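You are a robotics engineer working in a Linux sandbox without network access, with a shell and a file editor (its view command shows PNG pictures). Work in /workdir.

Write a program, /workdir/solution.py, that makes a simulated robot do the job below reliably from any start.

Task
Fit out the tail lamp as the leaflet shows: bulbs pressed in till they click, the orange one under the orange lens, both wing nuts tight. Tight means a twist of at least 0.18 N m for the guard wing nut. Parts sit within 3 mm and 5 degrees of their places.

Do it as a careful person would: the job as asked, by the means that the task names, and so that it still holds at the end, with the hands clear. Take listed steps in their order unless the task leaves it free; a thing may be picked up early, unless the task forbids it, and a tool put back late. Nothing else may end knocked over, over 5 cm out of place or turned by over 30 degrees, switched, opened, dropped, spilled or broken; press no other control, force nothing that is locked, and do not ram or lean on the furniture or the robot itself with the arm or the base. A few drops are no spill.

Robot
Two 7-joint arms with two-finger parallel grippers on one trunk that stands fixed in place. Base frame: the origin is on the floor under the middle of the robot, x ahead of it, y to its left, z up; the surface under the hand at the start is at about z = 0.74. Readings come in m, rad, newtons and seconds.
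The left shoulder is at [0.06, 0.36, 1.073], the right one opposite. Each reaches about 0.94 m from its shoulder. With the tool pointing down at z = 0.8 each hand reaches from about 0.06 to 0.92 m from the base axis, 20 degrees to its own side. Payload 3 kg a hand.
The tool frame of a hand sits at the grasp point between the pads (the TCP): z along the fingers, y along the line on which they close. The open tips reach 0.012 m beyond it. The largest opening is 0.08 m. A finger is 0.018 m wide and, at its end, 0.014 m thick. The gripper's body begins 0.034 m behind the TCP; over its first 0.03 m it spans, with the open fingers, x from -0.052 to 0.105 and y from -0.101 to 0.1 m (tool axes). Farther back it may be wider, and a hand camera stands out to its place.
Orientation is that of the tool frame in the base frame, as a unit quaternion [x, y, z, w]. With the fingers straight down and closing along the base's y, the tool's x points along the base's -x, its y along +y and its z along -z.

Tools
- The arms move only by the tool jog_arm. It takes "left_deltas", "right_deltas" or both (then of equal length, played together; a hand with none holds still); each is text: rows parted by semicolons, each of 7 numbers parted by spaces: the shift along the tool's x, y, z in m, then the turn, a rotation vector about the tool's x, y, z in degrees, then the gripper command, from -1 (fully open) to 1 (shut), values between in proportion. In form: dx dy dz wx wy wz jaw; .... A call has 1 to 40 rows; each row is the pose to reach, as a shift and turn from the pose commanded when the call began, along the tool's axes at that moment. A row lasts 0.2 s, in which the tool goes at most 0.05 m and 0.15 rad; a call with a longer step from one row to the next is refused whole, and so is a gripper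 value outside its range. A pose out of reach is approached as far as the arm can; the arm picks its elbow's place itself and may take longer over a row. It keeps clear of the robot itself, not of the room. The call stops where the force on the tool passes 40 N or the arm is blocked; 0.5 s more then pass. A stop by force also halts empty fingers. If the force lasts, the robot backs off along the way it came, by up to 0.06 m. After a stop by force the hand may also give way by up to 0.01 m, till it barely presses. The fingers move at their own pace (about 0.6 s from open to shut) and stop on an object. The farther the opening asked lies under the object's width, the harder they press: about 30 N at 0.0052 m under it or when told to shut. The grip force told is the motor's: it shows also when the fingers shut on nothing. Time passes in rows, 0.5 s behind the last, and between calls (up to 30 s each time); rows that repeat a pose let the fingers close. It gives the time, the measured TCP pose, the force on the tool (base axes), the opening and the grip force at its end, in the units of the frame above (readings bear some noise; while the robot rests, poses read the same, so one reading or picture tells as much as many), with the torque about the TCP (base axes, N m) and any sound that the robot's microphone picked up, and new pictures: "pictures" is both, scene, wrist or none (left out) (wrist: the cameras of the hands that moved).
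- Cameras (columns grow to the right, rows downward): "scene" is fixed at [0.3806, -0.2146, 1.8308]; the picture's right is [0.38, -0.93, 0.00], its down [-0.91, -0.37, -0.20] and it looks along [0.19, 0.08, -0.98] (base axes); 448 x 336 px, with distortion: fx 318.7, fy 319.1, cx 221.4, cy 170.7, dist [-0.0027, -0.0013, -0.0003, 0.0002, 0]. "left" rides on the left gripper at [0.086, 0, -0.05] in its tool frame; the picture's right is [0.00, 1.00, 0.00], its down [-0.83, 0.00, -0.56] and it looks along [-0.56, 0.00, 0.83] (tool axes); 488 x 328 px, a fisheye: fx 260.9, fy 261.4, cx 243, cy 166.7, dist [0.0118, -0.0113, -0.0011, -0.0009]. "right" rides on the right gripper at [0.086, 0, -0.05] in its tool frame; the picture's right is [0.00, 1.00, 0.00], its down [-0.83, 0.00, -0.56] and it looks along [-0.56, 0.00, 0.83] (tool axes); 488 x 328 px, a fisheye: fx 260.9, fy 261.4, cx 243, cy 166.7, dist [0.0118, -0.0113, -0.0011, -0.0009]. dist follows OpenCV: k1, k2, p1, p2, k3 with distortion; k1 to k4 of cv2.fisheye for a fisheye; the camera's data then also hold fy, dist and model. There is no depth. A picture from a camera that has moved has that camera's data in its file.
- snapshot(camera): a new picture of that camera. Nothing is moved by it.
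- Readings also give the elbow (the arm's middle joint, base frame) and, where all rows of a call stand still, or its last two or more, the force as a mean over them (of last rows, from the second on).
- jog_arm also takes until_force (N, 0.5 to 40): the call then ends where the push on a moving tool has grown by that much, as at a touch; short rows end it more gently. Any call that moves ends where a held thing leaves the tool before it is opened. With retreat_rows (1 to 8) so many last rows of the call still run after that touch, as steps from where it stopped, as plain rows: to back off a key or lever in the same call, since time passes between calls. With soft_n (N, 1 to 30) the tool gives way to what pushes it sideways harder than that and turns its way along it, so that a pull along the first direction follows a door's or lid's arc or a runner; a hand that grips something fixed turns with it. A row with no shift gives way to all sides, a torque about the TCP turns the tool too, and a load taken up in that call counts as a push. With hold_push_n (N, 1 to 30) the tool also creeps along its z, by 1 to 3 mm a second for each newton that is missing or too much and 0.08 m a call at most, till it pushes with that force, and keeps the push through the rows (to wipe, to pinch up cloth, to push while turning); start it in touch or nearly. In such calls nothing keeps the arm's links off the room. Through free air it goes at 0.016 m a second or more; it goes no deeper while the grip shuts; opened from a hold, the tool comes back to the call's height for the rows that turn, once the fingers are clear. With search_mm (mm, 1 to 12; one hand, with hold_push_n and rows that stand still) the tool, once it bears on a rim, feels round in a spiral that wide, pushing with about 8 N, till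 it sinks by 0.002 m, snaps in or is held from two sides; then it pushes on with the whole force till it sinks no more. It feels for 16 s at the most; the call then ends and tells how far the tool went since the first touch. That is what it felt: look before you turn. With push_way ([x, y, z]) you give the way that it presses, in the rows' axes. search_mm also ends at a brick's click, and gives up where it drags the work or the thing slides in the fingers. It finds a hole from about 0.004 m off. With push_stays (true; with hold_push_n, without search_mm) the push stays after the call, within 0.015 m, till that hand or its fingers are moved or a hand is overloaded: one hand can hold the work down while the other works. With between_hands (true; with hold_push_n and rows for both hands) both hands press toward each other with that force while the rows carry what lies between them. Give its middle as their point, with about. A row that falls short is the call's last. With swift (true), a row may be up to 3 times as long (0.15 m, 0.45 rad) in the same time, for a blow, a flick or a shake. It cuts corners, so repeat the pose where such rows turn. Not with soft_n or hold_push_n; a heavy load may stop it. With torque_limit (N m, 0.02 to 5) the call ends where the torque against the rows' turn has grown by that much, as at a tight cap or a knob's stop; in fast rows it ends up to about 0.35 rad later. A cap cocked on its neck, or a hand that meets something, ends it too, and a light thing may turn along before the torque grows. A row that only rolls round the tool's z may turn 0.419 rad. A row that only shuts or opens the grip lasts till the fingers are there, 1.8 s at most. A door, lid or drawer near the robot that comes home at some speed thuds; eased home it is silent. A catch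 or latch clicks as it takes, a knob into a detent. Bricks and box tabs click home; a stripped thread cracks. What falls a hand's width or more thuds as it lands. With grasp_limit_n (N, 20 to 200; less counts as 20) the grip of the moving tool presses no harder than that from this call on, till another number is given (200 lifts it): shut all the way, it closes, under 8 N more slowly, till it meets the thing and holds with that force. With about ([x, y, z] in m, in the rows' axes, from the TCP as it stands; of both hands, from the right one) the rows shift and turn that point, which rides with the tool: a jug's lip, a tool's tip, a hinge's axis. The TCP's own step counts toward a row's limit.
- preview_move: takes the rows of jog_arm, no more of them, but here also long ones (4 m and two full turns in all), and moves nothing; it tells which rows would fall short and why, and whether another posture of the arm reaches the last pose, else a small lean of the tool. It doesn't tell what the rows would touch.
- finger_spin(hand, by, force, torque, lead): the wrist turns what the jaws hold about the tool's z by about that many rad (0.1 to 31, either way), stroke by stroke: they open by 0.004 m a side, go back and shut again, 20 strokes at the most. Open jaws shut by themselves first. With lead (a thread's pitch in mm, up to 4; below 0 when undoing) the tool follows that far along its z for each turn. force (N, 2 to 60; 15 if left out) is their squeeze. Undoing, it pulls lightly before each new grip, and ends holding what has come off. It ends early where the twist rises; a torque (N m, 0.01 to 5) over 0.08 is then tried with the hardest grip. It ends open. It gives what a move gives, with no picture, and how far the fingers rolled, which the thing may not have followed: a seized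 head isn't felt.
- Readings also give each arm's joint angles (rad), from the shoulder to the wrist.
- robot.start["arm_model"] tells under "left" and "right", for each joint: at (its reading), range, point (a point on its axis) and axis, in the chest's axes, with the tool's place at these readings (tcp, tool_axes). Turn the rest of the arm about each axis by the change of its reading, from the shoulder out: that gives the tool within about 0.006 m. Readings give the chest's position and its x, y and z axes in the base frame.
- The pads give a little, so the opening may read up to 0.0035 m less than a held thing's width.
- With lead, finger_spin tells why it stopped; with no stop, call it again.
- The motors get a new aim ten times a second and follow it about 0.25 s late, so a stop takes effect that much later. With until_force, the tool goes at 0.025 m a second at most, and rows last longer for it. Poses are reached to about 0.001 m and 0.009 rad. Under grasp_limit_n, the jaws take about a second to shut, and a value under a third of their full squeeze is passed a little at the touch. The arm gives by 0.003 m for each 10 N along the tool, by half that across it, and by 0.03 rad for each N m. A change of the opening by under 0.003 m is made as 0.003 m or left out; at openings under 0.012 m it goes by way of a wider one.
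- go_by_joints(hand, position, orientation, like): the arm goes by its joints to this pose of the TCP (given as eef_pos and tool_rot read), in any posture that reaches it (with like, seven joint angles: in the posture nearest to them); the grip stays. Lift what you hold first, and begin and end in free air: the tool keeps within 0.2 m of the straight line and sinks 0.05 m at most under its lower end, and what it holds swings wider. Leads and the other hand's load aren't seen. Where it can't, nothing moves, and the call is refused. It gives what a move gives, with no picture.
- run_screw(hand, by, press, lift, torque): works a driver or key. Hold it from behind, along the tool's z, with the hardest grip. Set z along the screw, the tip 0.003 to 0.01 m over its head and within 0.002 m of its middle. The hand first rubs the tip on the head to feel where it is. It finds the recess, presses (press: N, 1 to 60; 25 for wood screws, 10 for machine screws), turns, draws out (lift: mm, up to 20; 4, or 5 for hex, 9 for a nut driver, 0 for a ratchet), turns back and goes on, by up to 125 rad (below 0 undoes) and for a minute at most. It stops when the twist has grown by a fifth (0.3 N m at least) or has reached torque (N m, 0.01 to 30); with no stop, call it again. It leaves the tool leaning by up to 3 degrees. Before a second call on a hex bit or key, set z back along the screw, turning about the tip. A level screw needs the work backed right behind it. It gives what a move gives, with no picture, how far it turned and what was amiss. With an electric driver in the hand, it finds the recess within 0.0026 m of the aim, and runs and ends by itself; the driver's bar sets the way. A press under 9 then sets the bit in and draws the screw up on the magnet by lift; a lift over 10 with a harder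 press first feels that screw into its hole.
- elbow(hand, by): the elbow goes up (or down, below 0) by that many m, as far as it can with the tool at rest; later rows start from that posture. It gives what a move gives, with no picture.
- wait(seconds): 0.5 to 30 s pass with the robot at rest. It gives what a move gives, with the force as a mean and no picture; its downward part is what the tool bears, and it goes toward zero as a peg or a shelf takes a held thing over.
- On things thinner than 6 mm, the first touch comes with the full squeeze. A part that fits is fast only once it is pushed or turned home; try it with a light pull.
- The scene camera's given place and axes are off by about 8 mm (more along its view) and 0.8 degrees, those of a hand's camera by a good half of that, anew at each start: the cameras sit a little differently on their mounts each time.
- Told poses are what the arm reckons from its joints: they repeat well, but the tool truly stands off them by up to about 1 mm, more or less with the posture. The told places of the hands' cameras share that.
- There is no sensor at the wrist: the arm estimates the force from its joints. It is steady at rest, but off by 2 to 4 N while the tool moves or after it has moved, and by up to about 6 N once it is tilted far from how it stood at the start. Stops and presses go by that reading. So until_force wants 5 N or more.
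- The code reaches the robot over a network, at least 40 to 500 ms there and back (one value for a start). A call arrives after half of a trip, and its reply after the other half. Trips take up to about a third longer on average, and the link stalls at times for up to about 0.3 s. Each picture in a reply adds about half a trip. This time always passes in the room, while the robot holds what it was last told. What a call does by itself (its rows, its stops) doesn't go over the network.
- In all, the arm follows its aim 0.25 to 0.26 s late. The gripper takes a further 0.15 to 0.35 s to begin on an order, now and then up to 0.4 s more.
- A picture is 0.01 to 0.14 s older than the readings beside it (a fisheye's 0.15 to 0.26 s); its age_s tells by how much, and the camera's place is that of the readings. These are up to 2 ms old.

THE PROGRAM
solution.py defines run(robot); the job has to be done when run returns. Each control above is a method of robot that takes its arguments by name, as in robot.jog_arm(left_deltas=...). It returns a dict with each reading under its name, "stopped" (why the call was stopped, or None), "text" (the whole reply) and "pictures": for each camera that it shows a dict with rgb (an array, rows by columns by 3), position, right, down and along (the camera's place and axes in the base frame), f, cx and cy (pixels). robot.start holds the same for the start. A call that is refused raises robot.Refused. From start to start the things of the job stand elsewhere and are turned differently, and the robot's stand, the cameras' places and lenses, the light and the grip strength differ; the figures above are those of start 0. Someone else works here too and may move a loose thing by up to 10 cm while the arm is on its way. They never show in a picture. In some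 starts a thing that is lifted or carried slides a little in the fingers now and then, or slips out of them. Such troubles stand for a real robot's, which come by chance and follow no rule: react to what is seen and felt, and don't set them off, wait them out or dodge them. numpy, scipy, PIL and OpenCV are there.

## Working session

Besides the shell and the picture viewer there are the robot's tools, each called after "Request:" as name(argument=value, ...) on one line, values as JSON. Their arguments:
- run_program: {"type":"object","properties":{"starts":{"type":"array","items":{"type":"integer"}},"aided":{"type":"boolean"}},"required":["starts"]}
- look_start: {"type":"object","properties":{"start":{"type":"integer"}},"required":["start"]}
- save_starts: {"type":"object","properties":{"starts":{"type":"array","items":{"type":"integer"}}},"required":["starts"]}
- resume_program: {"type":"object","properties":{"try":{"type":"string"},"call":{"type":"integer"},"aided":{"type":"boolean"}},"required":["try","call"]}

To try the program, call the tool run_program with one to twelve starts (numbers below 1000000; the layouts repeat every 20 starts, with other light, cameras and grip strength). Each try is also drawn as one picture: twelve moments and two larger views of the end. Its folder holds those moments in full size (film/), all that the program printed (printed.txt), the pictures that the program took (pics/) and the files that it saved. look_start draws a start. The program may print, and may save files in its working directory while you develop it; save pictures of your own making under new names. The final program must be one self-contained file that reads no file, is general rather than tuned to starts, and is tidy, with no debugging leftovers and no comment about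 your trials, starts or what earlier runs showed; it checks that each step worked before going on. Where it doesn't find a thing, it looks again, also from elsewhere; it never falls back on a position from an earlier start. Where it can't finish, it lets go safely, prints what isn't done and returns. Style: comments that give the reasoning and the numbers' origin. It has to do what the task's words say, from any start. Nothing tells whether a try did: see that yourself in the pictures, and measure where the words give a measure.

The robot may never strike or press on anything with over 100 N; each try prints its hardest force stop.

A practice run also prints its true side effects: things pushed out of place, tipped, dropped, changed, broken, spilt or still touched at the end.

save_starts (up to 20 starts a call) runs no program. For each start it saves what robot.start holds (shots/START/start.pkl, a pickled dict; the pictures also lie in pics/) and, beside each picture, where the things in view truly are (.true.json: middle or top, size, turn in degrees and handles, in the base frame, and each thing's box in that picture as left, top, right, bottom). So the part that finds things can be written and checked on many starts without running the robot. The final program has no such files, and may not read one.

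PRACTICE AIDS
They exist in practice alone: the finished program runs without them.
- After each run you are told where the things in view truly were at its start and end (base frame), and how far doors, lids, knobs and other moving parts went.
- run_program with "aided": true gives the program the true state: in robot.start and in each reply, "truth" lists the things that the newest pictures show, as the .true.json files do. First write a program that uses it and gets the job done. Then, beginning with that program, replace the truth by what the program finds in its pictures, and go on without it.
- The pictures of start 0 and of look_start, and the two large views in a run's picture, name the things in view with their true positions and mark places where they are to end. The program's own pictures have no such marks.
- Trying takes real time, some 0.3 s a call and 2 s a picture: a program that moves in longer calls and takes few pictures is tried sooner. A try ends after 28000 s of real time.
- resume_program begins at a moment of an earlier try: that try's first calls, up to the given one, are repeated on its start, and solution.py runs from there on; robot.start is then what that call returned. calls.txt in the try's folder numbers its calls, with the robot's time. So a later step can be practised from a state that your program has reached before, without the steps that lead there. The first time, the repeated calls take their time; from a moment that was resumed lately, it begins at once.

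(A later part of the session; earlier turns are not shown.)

View /workdir/v/m.png

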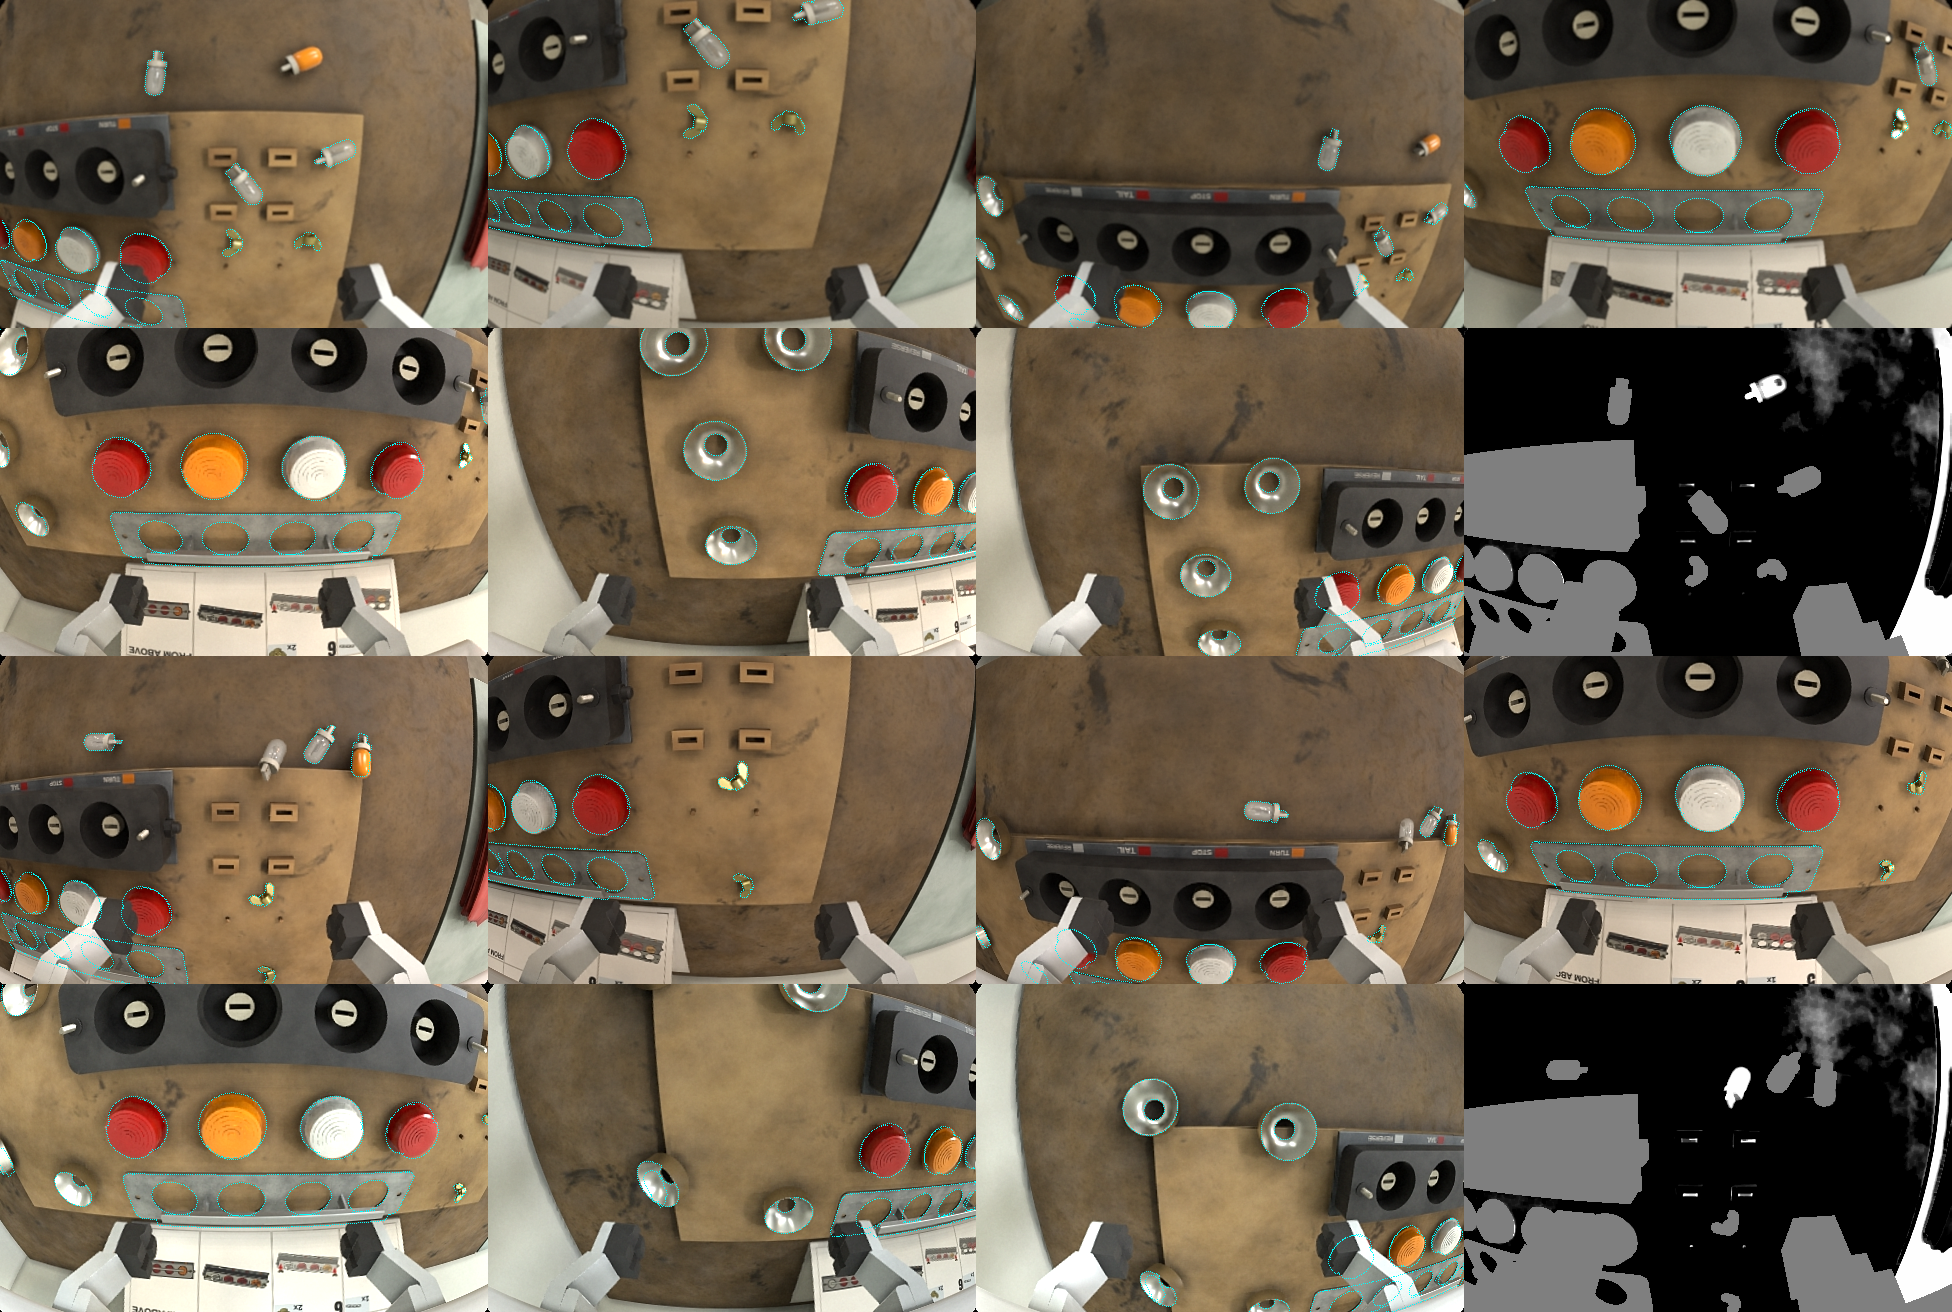

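```bash
cd /workdir && ls -la . src dev && wc -l src/*.py && cat src/a_base.py src/ba_view.py
```

```text
.:
total 104
drwxr-xr-x  9 agent agent  4096 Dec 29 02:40 .
drwxr-xr-x 22 root  root   4096 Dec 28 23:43 ..
-rw-r--r--  1 agent agent  1711 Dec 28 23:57 cal0.py
-rw-r--r--  1 agent agent   443 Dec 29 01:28 crops.py
drwxr-xr-x  2 agent agent  4096 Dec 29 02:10 dev
-rw-r--r--  1 agent agent   293 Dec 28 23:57 fix0.pkl
-rw-r--r--  1 agent agent   112 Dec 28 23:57 lp.py
-rw-r--r--  1 agent agent  2149 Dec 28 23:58 m0.py
-rw-r--r--  1 agent agent  1848 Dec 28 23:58 m1.py
-rw-r--r--  1 agent agent   381 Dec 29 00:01 m2.py
-rw-r--r--  1 agent agent   363 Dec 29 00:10 m3.py
-rw-r--r--  1 agent agent   541 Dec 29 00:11 m4.py
-rw-r--r--  1 agent agent   773 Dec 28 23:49 mont.py
drwxr-xr-x  2 agent agent  4096 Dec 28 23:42 pics
drwxr-xr-x 33 agent agent  4096 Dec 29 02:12 runs
drwxr-xr-x 22 agent agent  4096 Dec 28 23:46 shots
-rw-r--r--  1 agent agent 14563 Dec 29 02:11 solution.py
drwxr-xr-x  2 agent agent  4096 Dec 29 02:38 src
drwxr-xr-x  3 agent agent  4096 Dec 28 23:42 start0
-rw-r--r--  1 agent agent   865 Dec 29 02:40 t1.py
-rw-r--r--  1 agent agent   623 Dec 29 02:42 t2.py
-rw-r--r--  1 agent agent   801 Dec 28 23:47 truth.py
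drwxr-xr-x  2 agent agent  4096 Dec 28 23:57 v

dev:
total 28
drwxr-xr-x 2 agent agent 4096 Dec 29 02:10 .
drwxr-xr-x 9 agent agent 4096 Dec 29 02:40 ..
-rw-r--r-- 1 agent agent 1638 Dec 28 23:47 base0.py
-rw-r--r-- 1 agent agent 3869 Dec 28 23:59 base1.py
-rw-r--r-- 1 agent agent 1838 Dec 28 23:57 cam0.py
-rw-r--r-- 1 agent agent 2640 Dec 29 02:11 collect.py
-rw-r--r-- 1 agent agent 2781 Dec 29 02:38 ld.py

src:
total 52
drwxr-xr-x 2 agent agent  4096 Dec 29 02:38 .
drwxr-xr-x 9 agent agent  4096 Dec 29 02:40 ..
-rw-r--r-- 1 agent agent  4064 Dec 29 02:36 a_base.py
-rw-r--r-- 1 agent agent  4872 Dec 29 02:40 ba_view.py
-rw-r--r-- 1 agent agent 11088 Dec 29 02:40 bb_parts.py
-rw-r--r-- 1 agent agent  4448 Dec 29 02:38 c_hand.py
-rw-r--r-- 1 agent agent  3902 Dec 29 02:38 d_lamp.py
-rw-r--r-- 1 agent agent  5610 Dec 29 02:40 e_bench.py
  115 src/a_base.py
  101 src/ba_view.py
  212 src/bb_parts.py
  100 src/c_hand.py
   85 src/d_lamp.py
  105 src/e_bench.py
  718 total
"""Fit out the tail lamp in the leaflet's order: bulbs, reflector bowls, lenses, guard, wing nuts."""
from dataclasses import dataclass
from functools import cached_property
from itertools import product

import cv2
import numpy as np
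from scipy.optimize import least_squares, minimize
from scipy.spatial.transform import Rotation

# ------------------------------------------------------------------------------------------------
# Geometry. Lengths are in metres and angles in degrees.
# ------------------------------------------------------------------------------------------------

MM = 0.001
X, Y, Z = np.eye(3)
DOWN = np.diag([-1.0, 1.0, -1.0])  # fingers straight down, camera on the robot's side


def unit(v):
    return np.asarray(v, float) / max(np.linalg.norm(v), 1e-12)


def turn(axis, degrees):
    return Rotation.from_rotvec(np.radians(degrees) * unit(axis)).as_matrix()


def way(degrees):
    """The level direction with this bearing."""
    return turn(Z, degrees)[:, 0]


def bearing(v):
    return np.degrees(np.arctan2(v[1], v[0]))


def angle_between(a, b):
    return np.degrees(np.arccos(np.clip(unit(a) @ unit(b), -1, 1)))


def wrap(degrees, period=360):
    return (degrees + period / 2) % period - period / 2


def frame(x, z):
    """The axes whose z is as given and whose x lies nearest to the one given."""
    z = unit(z)
    x = unit(x - z * (x @ z))
    return np.column_stack([x, np.cross(z, x), z])


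def tool(yaw, lean=0.0, toward=0.0):
    """DOWN turned by yaw, then leant so that the fingers point that far toward a bearing."""
    return turn(way(toward - 90), lean) @ turn(Z, yaw) @ DOWN


def level_distance(a, b):
    return np.hypot(a[0] - b[0], a[1] - b[1])


def at_height(point, z):
    return np.array([point[0], point[1], z])


@dataclass(eq=False)
class Block:
    """A box whose edges along its own z are rounded; fully rounded, it is a cylinder."""
    centre: np.ndarray
    axes: np.ndarray
    half: np.ndarray
    rounding: float = 0.0

    def placed(self, origin, axes):
        return Block(origin + axes @ self.centre, axes @ self.axes, self.half, self.rounding)

    def grown(self, margin):
        return Block(self.centre, self.axes, self.half + margin, self.rounding)

    def distance(self, points):
        """From the points to the block; below 0 inside it."""
        q = np.abs((points - self.centre) @ self.axes) - self.half
        x, y = q[..., 0] + self.rounding, q[..., 1] + self.rounding
        side = np.hypot(np.maximum(x, 0), np.maximum(y, 0)) + np.minimum(np.maximum(x, y), 0) - self.rounding
        end = q[..., 2]
        return np.hypot(np.maximum(side, 0), np.maximum(end, 0)) + np.minimum(np.maximum(side, end), 0)

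    def crossed(self, origin, rays):
        """Which of the rays (3 by n) from the origin meet the box."""
        start = (origin - self.centre) @ self.axes
        rate = 1 / (self.axes.T.astype(np.float32) @ rays + 1e-12)
        middle = rate * -start[:, None].astype(np.float32)
        spread = np.abs(rate) * self.half[:, None].astype(np.float32)
        return np.maximum((middle - spread).max(0), 0) < (middle + spread).min(0)

    def skin(self, step):
        """Points all over the surface, about a step apart."""
        lines = [np.linspace(-h, h, int(np.ceil(2 * h / step)) + 1) for h in self.half]
        local = np.stack(np.meshgrid(*lines), -1).reshape(-1, 3)
        local = local[np.isclose(np.abs(local), self.half).any(1)]
        core = np.clip(local[:, :2], self.rounding - self.half[:2], self.half[:2] - self.rounding)
        out = local[:, :2] - core
        local[:, :2] = core + out * np.minimum(1, self.rounding / (np.hypot(*out.T) + 1e-12))[:, None]
        return self.centre + local @ self.axes.T


def block(xs, ys, zs, rounding=0):
    """A block from its bounds in mm."""
    bounds = np.array([xs, ys, zs]) * MM
    return Block(bounds.mean(1), np.eye(3), np.ptp(bounds, axis=1) / 2, rounding * MM)


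class Trouble(Exception):
    """One attempt at a step went wrong; the step looks again and may be tried anew."""


# ------------------------------------------------------------------------------------------------
# Pictures
# ------------------------------------------------------------------------------------------------

CAMERA_AT = np.array([0.086, 0.0, -0.05])  # place and line of sight of a hand camera, tool axes
CAMERA_ALONG = np.array([-0.5625, 0.0, 0.8268])


class View:
    """A fisheye picture of a hand's camera, with that camera's calibration applied."""

    def __init__(self, picture, mount, dark_grey):
        self.rgb = picture["rgb"].astype(np.float32)
        self.focal = np.array([picture["f"], picture["fy"]])
        self.centre = np.array([picture["cx"], picture["cy"]])
        self.bend = np.append(picture["dist"][::-1], 1.0)
        self.told_place = np.array(picture["position"], float)
        told = np.column_stack([picture["right"], picture["down"], picture["along"]])
        self.told_axes = Rotation.from_matrix(told).as_matrix()
        self.hidden = np.zeros(self.rgb.shape[:2], np.uint8)  # 1 where something else is in the way
        self.calibrate(mount, dark_grey)

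    def calibrate(self, mount, dark_grey):
        """`mount` corrects the camera's told place (shift, turn); `dark_grey` is the housing's colour."""
        self.place = self.told_place + self.told_axes @ mount[:3]
        self.axes = self.told_axes @ Rotation.from_rotvec(mount[3:]).as_matrix()
        self.dark_grey, self.maps = dark_grey, {}

    def pixels(self, points):
        q = (np.asarray(points) - self.place) @ self.axes
        off_axis = np.hypot(q[..., 0], q[..., 1]) + 1e-12
        theta = np.arctan2(off_axis, q[..., 2])
        bent = theta * np.polyval(self.bend, np.minimum(theta * theta, 1.7))
        return q[..., :2] * (bent / off_axis)[..., None] * self.focal + self.centre

    def sample(self, image, points):
        """The image's values at a 2-D array of points in space; 0 outside the picture."""
        return lookup(image, self.pixels(points))

    @cached_property
    def rays(self):
        """The line of sight of every pixel in the camera's axes, 3 by n."""
        rows, columns = np.indices(self.hidden.shape).reshape(2, -1)
        m = (np.column_stack([columns, rows]) - self.centre) / self.focal
        theta = bent = np.hypot(*m.T) + 1e-12
        for _ in range(3):
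            theta = bent / np.polyval(self.bend, theta * theta)
        return np.vstack([m.T * np.sin(theta) / bent, np.cos(theta)]).astype(np.float32)

    def hide(self, blocks):
        for b in blocks:
            in_view = b.placed(-self.place @ self.axes, self.axes.T)
            self.hidden |= in_view.crossed(np.zeros(3), self.rays).reshape(self.hidden.shape)

    def unlikeness(self, colour):
        """How far each pixel is from a colour: about 0 on the part, over 2 on the wood round it.

        Colours are log ratios, with the housing as 0. In `warm` (red over blue) grey things lie
        within 0.1 of 0, the table at 0.2 to 0.45, the board near 0.5 and orange plastic over 1.
        """
        if colour not in self.maps:
            smooth = cv2.GaussianBlur(self.rgb, (0, 0), 0.6)
            r, g, b = np.log(smooth / self.dark_grey + 0.06).astype(np.float32).transpose(2, 0, 1)
            warm = r - b
            grey = excess(warm, 0.04, 0.1) + excess(0.55, b, 0.2)
            orange = excess(1.25, warm, 0.28) + excess(r - g, 0.62, 0.1)
            glint = excess(230, smooth.min(2), 20)  # burnt out, so without a colour
            self.maps[colour] = np.minimum(6, {
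                "grey": grey,
                "white": excess(warm, 0.04, 0.1) + excess(0.75, b, 0.2),
                "orange": orange,
                "orange and grey": cv2.morphologyEx(np.minimum(grey, orange), cv2.MORPH_OPEN, np.ones((3, 3))),
                "mirror": excess(warm, 0.08, 0.1) + excess(0.4, b, 0.4),
                "red": excess(0.9, r - g, 0.2),
                "brass": np.minimum(excess(0.35, (g - b) - 2 * (r - g), 0.12), glint),
            }[colour])
        return self.maps[colour]

    def likeness(self, colour):
        """+1 where a pixel has this colour, -1 where it hasn't, 0 where the view is blocked."""
        return np.clip(1.4 - self.unlikeness(colour), -1, 1) * (self.hidden == 0)


def excess(value, bound, scale):
    return np.maximum(value - bound, 0) / scale


def lookup(image, pixels):
    if pixels.size == 0:
        return np.zeros(pixels.shape[:-1], image.dtype)
    pixels = pixels.astype(np.float32)
    return cv2.remap(image, pixels[..., 0], pixels[..., 1], cv2.INTER_LINEAR)


def grid(centre, half_x, half_y, step):
    """A level lattice of points: rows run along x and columns along y."""
    gx, gy = np.meshgrid(np.arange(-half_x, half_x + 1e-9, step),
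                         np.arange(-half_y, half_y + 1e-9, step), indexing="ij")
    return np.stack([gx, gy, 0 * gx], -1) + centre
```

```bash
cd /workdir && cat src/bb_parts.py src/c_hand.py
```

```text
# ------------------------------------------------------------------------------------------------
# The parts' shapes (in mm, measured from pictures and with the fingers), and their fit to pictures
# ------------------------------------------------------------------------------------------------

SOCKET_YS = (0.126, 0.042, -0.042, -0.126)  # along the lamp, from its left end
STUD_Y = 0.177


def turned(*rings, y=0):
    """The corners of a round body, from (radius, height) pairs."""
    circle = np.exp(2j * np.pi * np.arange(32) / 32)
    return np.array([(r * c.real, y + r * c.imag, z) for r, z in rings for c in circle]) * MM


def box(xs, ys, zs):
    return np.array(list(product(xs, ys, zs)), float) * MM


def wing(side):
    edge = ((6, -8.5), (11.7, -4.5), (16, 2.3), (15.2, 7.3), (12.6, 9.5), (8, 6.8), (5.1, 0))
    return np.array([(side * x, y, z) for x, z in edge for y in (-1.5, 1.5)]) * MM


def guard_pieces():
    """Plate, holes and bar. Long pieces are cut up, since a fisheye bends their edges."""
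    plate = [box((-40, 40), (y, y + 44), (-19, -17)) for y in range(-176, 176, 44)]
    ends = [np.vstack([turned((12, -19), (12, -17), y=y) + [x, 0, 0] for x in (-0.028, 0.028)]) for y in (-176, 176)]
    holes = [turned((29.3, -18), y=y / MM) for y in SOCKET_YS]
    bar = [box((-7, 7), (y, y + 40), (13, 19)) for y in range(-140, 140, 40)]
    return [(c, 1) for c in plate + ends] + [(c, 0) for c in holes] + [(c, 1) for c in bar]


@dataclass(eq=False)
class Kind:
    """A kind of part. Its frame has its origin in its middle and z up as it sits in the lamp."""
    name: str
    count: int
    colour: str  # of its outline
    mark: str  # the colour that tells it from other kinds
    pieces: list  # convex bodies, as (corners, 1), and holes through those before, as (corners, 0)
    blocks: list  # what the hands must keep clear of
    rests: list  # how it can lie: (axes, height of its middle over the surface)
    yaws: range  # the turns at which it is looked for
    jolts: list  # turns in its own frame that lead from one likely wrong fit to the right one


def bulb_kind(name, count, colour, mark):
    glass = turned((7.5, -7), (9.8, -3), (10, 0), (10, 14), (8.9, 18.5), (5.2, 22), (0, 23))
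    pieces = [(box((-7.5, 7.5), (-1.7, 1.7), (-23, -12)), 1), (turned((10, -12.5), (10, -7)), 1), (glass, 1)]
    blocks = [block((-10, 10), (-10, 10), (-12.5, 22), 10), block((-7, 7), (-7, 7), (-23, -12), 7)]
    jolts = [turn(X, 180), turn(Z, 60), turn(Z, -60), turn(X, 180) @ turn(Z, 90), turn(X, 25), turn(X, -25)]
    return Kind(name, count, colour, mark, pieces, blocks, [(turn(Y, 90), 0.010)], range(0, 360, 20), jolts)


def round_kind(name, count, colour, pieces, blocks, height):
    jolts = [turn(way(b), 16) for b in range(0, 360, 90)]
    return Kind(name, count, colour, colour, pieces, blocks, [(np.eye(3), height)], range(1), jolts)


def lens_kind(colour, count):
    pieces = [(turned((28.5, -15.5), (28.5, -9), (26, 11.5), (14, 14.6), (0, 15.5)), 1),
              (turned((33, -10), (33, -8)), 1)]
    blocks = [block((-28.5, 28.5), (-28.5, 28.5), (-15.5, 15.5), 28.5), block((-33, 33), (-33, 33), (-10, -8), 33)]
    return round_kind(f"{colour} lens", count, colour, pieces, blocks, 0.0155)


CLEAR_BULB = bulb_kind("clear bulb", 3, "grey", "grey")
ORANGE_BULB = bulb_kind("orange bulb", 1, "orange and grey", "orange")
ORANGE_LENS, RED_LENS, WHITE_LENS = lens_kind("orange", 1), lens_kind("red", 2), lens_kind("white", 1)
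# A bowl's outer wall mirrors the wood, so only its mouth and the hole in its floor show.
BOWL = round_kind("bowl", 4, "mirror", [(turned((29, 11)), 1), (turned((11.5, -9)), 0)],
                  [block((-29, 29), (-29, 29), (-11, 11), 29)], 0.011)
GUARD = Kind("guard", 1, "grey", "grey", guard_pieces(),
             [block((-40, 40), (-188, 188), (-19, -17), 12), block((-7, 7), (-140, 140), (-17, 19))],
             [(np.eye(3), 0.019)], range(-90, 90, 3), [])
# A nut lies on its body and one wing tip, rolled by 18 degrees, or stands on its base.
NUT = Kind("wing nut", 2, "brass", "brass", [(turned((6.9, -9.5), (6.9, 0)), 1), (wing(1), 1), (wing(-1), 1)],
           [block((-7, 7), (-7, 7), (-9.5, 0), 7), block((-16, 16), (-1.5, 1.5), (-5, 9.5))],
           [(turn(X, 90) @ turn(Z, roll), 0.007) for roll in (-18, 18)] + [(np.eye(3), 0.0095)], range(0, 360, 20),
           [turn(Z, 36), turn(Z, -36), turn(X, 45), turn(X, -45), turn(Y, 45), turn(Y, -45), turn(X, 90),
            turn(X, -90), turn(Z, 90)])
KINDS = (RED_LENS, ORANGE_LENS, GUARD, WHITE_LENS, BOWL, ORANGE_BULB, CLEAR_BULB, NUT)  # the plainest first


@dataclass(eq=False)
class Part:
    kind: Kind
    centre: np.ndarray
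    axes: np.ndarray
    match: float = 0.0  # how well the pictures bear out its outline, 0 to 1

    def at(self, local):
        return self.centre + np.asarray(local) @ self.axes.T

    def placed(self, origin, axes):
        return Part(self.kind, origin + axes @ self.centre, axes @ self.axes, self.match)

    def within(self, origin, axes):
        """The same part, told in another frame."""
        return self.placed(-origin @ axes, axes.T)

    @property
    def blocks(self):
        return [b.placed(self.centre, self.axes) for b in self.kind.blocks]

    @property
    def tilt(self):
        return angle_between(self.axes[:, 2], Z)

    def draw(self, shape, to_pixels):
        canvas = np.zeros(shape, np.uint8)
        for corners, solid in self.kind.pieces:
            hull = cv2.convexHull(np.round(to_pixels(self.at(corners)) * 16).astype(np.int32))
            cv2.fillConvexPoly(canvas, hull, solid, shift=4)
        return canvas

    def silhouette(self, view):
        return self.draw(view.hidden.shape, view.pixels)

    def outline(self, view):
        """Points on the part's outline as this view sees it, with their outward normals in the picture."""
        points, normals = [], []
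        for corners, solid in self.kind.pieces:
            corners = self.at(corners)
            uv = view.pixels(corners)
            ring = cv2.convexHull(uv.astype(np.float32), returnPoints=False)[:, 0]
            ring = np.append(ring, ring[0])
            sides = np.diff(uv[ring], axis=0)
            lengths = np.linalg.norm(sides, axis=1) + 1e-9
            along = np.append(0, np.cumsum(lengths))
            where = np.interp(np.arange(0, along[-1] - 1e-6, 2), along, np.arange(len(ring)))
            side, share = where.astype(int), (where % 1)[:, None]
            points.append(corners[ring[side]] * (1 - share) + corners[ring[side + 1]] * share)
            normals.append((sides / lengths[:, None])[side, ::-1] * [1, -1] * (1 if solid else -1))
        points, normals = np.concatenate(points), np.concatenate(normals)
        across = view.pixels(points)[:, None] + normals[:, None] * np.array([[-1.5], [2.5]])
        inside, outside = lookup(self.silhouette(view).astype(np.float32), across).T
        keep = (inside > 0.5) & (outside < 0.5)
        return points[keep], normals[keep]

    def edges(self, view, reach):
        """The visible outline points, their normals, and where along these the picture's edge lies.

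        Gives that distance in pixels and the edge's strength from 0 to 1.
        """
        points, normals = self.outline(view)
        steps = np.arange(-reach - 2, reach + 2.01, 0.25)
        across = view.pixels(points)[:, None] + normals[:, None] * steps[:, None]
        seen = lookup(1 - view.hidden, across[:, np.abs(steps) <= 2]).all(1)
        if not seen.any():
            return points[seen], normals[seen], np.zeros(0), np.zeros(0)
        profile = cv2.GaussianBlur(lookup(view.unlikeness(self.kind.colour), across[seen]), (0, 1), 2.0)
        rise = (profile[:, 12:-4] - profile[:, 4:-12]) * (1 - 0.3 * (steps[8:-8] / reach) ** 2)
        return points[seen], normals[seen], steps[8 + rise.argmax(1)], np.clip(rise.max(1) / 1.5 - 0.2, 0, 1)

    def visible(self, view):
        """The share of the part that lies in the picture and is not hidden."""
        corners = self.at(np.vstack([corners for corners, _ in self.kind.pieces]))
        return view.sample(1 - view.hidden, corners[None]).mean()

    def agreement(self, views):
        """The share of the visible outline that lies on an edge of the part's colour."""
        miss, strength = np.hstack([self.edges(view, 4)[2:] for view in views])
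        return np.sum(np.exp(-((miss - 0.3) / 1.6) ** 2) * (strength > 0.25)) / max(len(miss), 20)

    def filled(self, views):
        """+1 if the colour that marks its kind fills the part's silhouette, -1 if there is none of it."""
        values = np.concatenate([view.likeness(self.kind.mark)[self.silhouette(view) > view.hidden] for view in views])
        return values.sum() / max(len(values), 1)


def refine(part, views, slack=(0.02, 0.02, 0.02, 30, 30, 30), frame_axes=np.eye(3)):
    """Shifts and turns the part till its outline lies on the edges of its colour in all views.

    `slack` is how far it may be off along and about the frame's axes (m, degrees). One more unknown,
    an even swelling of the outline, keeps blur from being mistaken for nearness.
    """
    stiff = np.diag(np.r_[slack[:3], np.radians(slack[3:]), 0.1] ** -2.0)
    so_far = np.zeros(7)
    size = np.ptp(views[0].pixels(part.at(part.kind.pieces[-1][0])), axis=0).max()
    for reach in np.geomspace(np.clip(size / 7, 5, 16), 2, 7).round().tolist() + [2]:
        rows, misses, weights = [], [], []
        for view in views:
            points, normals, miss, strength = part.edges(view, reach)
            nudges = [np.broadcast_to(a, points.shape) for a in frame_axes.T]
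            nudges += [np.cross(a, points - part.centre) for a in frame_axes.T]
            motion = (view.pixels(points + 1e-5 * np.array(nudges)) - view.pixels(points)) / 1e-5
            rows.append(np.column_stack([*(motion * normals).sum(2), np.ones(len(points))]))
            misses.append(miss - so_far[6])
            weights.append(strength / (1 + (misses[-1] / (0.4 * reach)) ** 2))
        rows, misses, weights = np.concatenate(rows), np.concatenate(misses), np.concatenate(weights)
        step = np.linalg.solve(rows.T * weights @ rows + stiff, rows.T * weights @ misses - stiff @ so_far)
        so_far += step
        spin = Rotation.from_rotvec(frame_axes @ step[3:6]).as_matrix()
        part = Part(part.kind, part.centre + frame_axes @ step[:3], spin @ part.axes)
    part.match = part.agreement(views)
    return part


def settle(part, views):
    """Refines from the given pose, and from poses that are easily mistaken for the one found."""
    slack = (0.02, 0.02, 0.02, 30, 30, 30) if len(views) > 1 else (0.02, 0.02, 0.001, 5, 5, 30)
    best = refine(part, views, slack)
    bulk = np.vstack([corners for corners, _ in part.kind.pieces]).mean(0)
    for jolt in part.kind.jolts:
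        if best.match < 0.85:
            axes = best.axes @ jolt
            other = refine(Part(part.kind, best.at(bulk) - axes @ bulk, axes), views, slack)
            best = other if other.match > best.match else best
    return best


# ------------------------------------------------------------------------------------------------
# Arms
# ------------------------------------------------------------------------------------------------

# The hand's shape in its tool frame: the gripper's body, a bracket, the camera and the wrist.
BODY_BLOCKS = [block((-20, 20), (-102, 102), (-110, -34)), block((-52, -20), (-16, 16), (-80, -45)),
               block((20, 112), (-13, 13), (-85, -50)), block((-48, 48), (-48, 48), (-230, -110), 48)]


def finger_blocks(opening):
    """Both fingers in the tool frame; each slants outward from its pad up to the body."""
    w = opening / MM / 2
    return [block((-x, x), (side * (w + inner), side * (w + outer)), zs) for side in (1, -1)
            for x, inner, outer, zs in ((9, 0, 14, (-8, 12)), (10, 3, 20, (-17, -8)), (11, 6, 27, (-34, -17)))]


class Hand:
    """One arm with its gripper and camera. Moves are given as poses in the base frame."""

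    def __init__(self, robot, readings, name):
        self.robot, self.readings, self.name = robot, readings, name
        self.side = 1 if name == "left" else -1
        self.shoulder = np.array([0.06, 0.36 * self.side, 1.073])
        self.opening = self.width  # the opening last asked for
        self.mount = np.zeros(6)

    def read(self, key):
        return self.readings[f"{self.name}_{key}"]

    @property
    def tcp(self):
        return np.array(self.read("eef_pos"))

    @property
    def axes(self):
        return Rotation.from_quat(self.read("tool_rot")).as_matrix()

    @property
    def width(self):
        return self.read("gripper_width")

    def outward(self, point):
        return bearing(point - self.shoulder)

    def easy_yaw(self, point):
        """The yaw at which the last joint stands in the middle of its range (45 degrees off 0)."""
        return self.outward(point) - 45 * self.side

    def lean_and_yaw(self, point, axes):
        """Splits an orientation; the yaw is unwrapped so that no turn runs through the joint's stop."""
        hinge = np.cross(-Z, axes[:, 2])
        lean = unit(hinge) * np.arctan2(np.linalg.norm(hinge), -axes[2, 2])
        yaw = bearing(Rotation.from_rotvec(-lean).as_matrix() @ axes @ DOWN[:, 0])
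        easy = self.easy_yaw(point)
        return lean, easy + wrap(yaw - easy)

    def steps(self, poses, stride=0.045, swing=8.0):
        """Cuts the way through the poses into rows of at most this stride and swing."""
        rows, (p0, r0) = [], (self.tcp, self.axes)
        for p1, r1 in poses:
            (lean0, yaw0), (lean1, yaw1) = self.lean_and_yaw(p0, r0), self.lean_and_yaw(p1, r1)
            angle = np.degrees(np.linalg.norm(lean1 - lean0)) + abs(yaw1 - yaw0)
            count = int(max(1, np.ceil(np.linalg.norm(p1 - p0) / stride), np.ceil(angle / swing)))
            for f in np.arange(1, count + 1) / count:
                lean = Rotation.from_rotvec(lean0 + f * (lean1 - lean0)).as_matrix()
                rows.append((p0 + f * (p1 - p0), lean @ tool(yaw0 + f * (yaw1 - yaw0))))
            p0, r0 = p1, r1
        return rows

    def deltas(self, rows):
        p0, r0 = self.tcp, self.axes
        jaw = np.clip(1 - self.opening / 0.04, -1, 1)
        numbers = [[*(r0.T @ (p - p0)), *Rotation.from_matrix(r0.T @ r).as_rotvec(degrees=True), jaw]
                   for p, r in rows]
        return {f"{self.name}_deltas": ";".join(" ".join(f"{v:.5f}" for v in row) for row in numbers)}

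    def play(self, rows, **options):
        """Plays the rows, 40 to a call, and tells why they were stopped ('' if they weren't)."""
        for first in range(0, len(rows), 40):
            reply = self.robot.jog_arm(**self.deltas(rows[first:first + 40]), **options)
            self.readings.clear()
            self.readings.update(reply)
            if reply["stopped"]:
                return reply["stopped"]
        return ""

    def reaches(self, poses):
        rows = self.steps(poses, stride=0.15, swing=30.0)[:40]
        return "fall short" not in self.robot.preview_move(**self.deltas(rows))["text"]

    def look(self):
        picture = self.robot.snapshot(camera=self.name)["pictures"][self.name]
        return View(picture, self.mount, self.tcp, self.axes, self.width)


def sighting(point, distance, axes):
    """The pose with these axes that has the point in the middle of the hand's picture."""
    return point - axes @ (CAMERA_AT + CAMERA_ALONG * distance), axes
```

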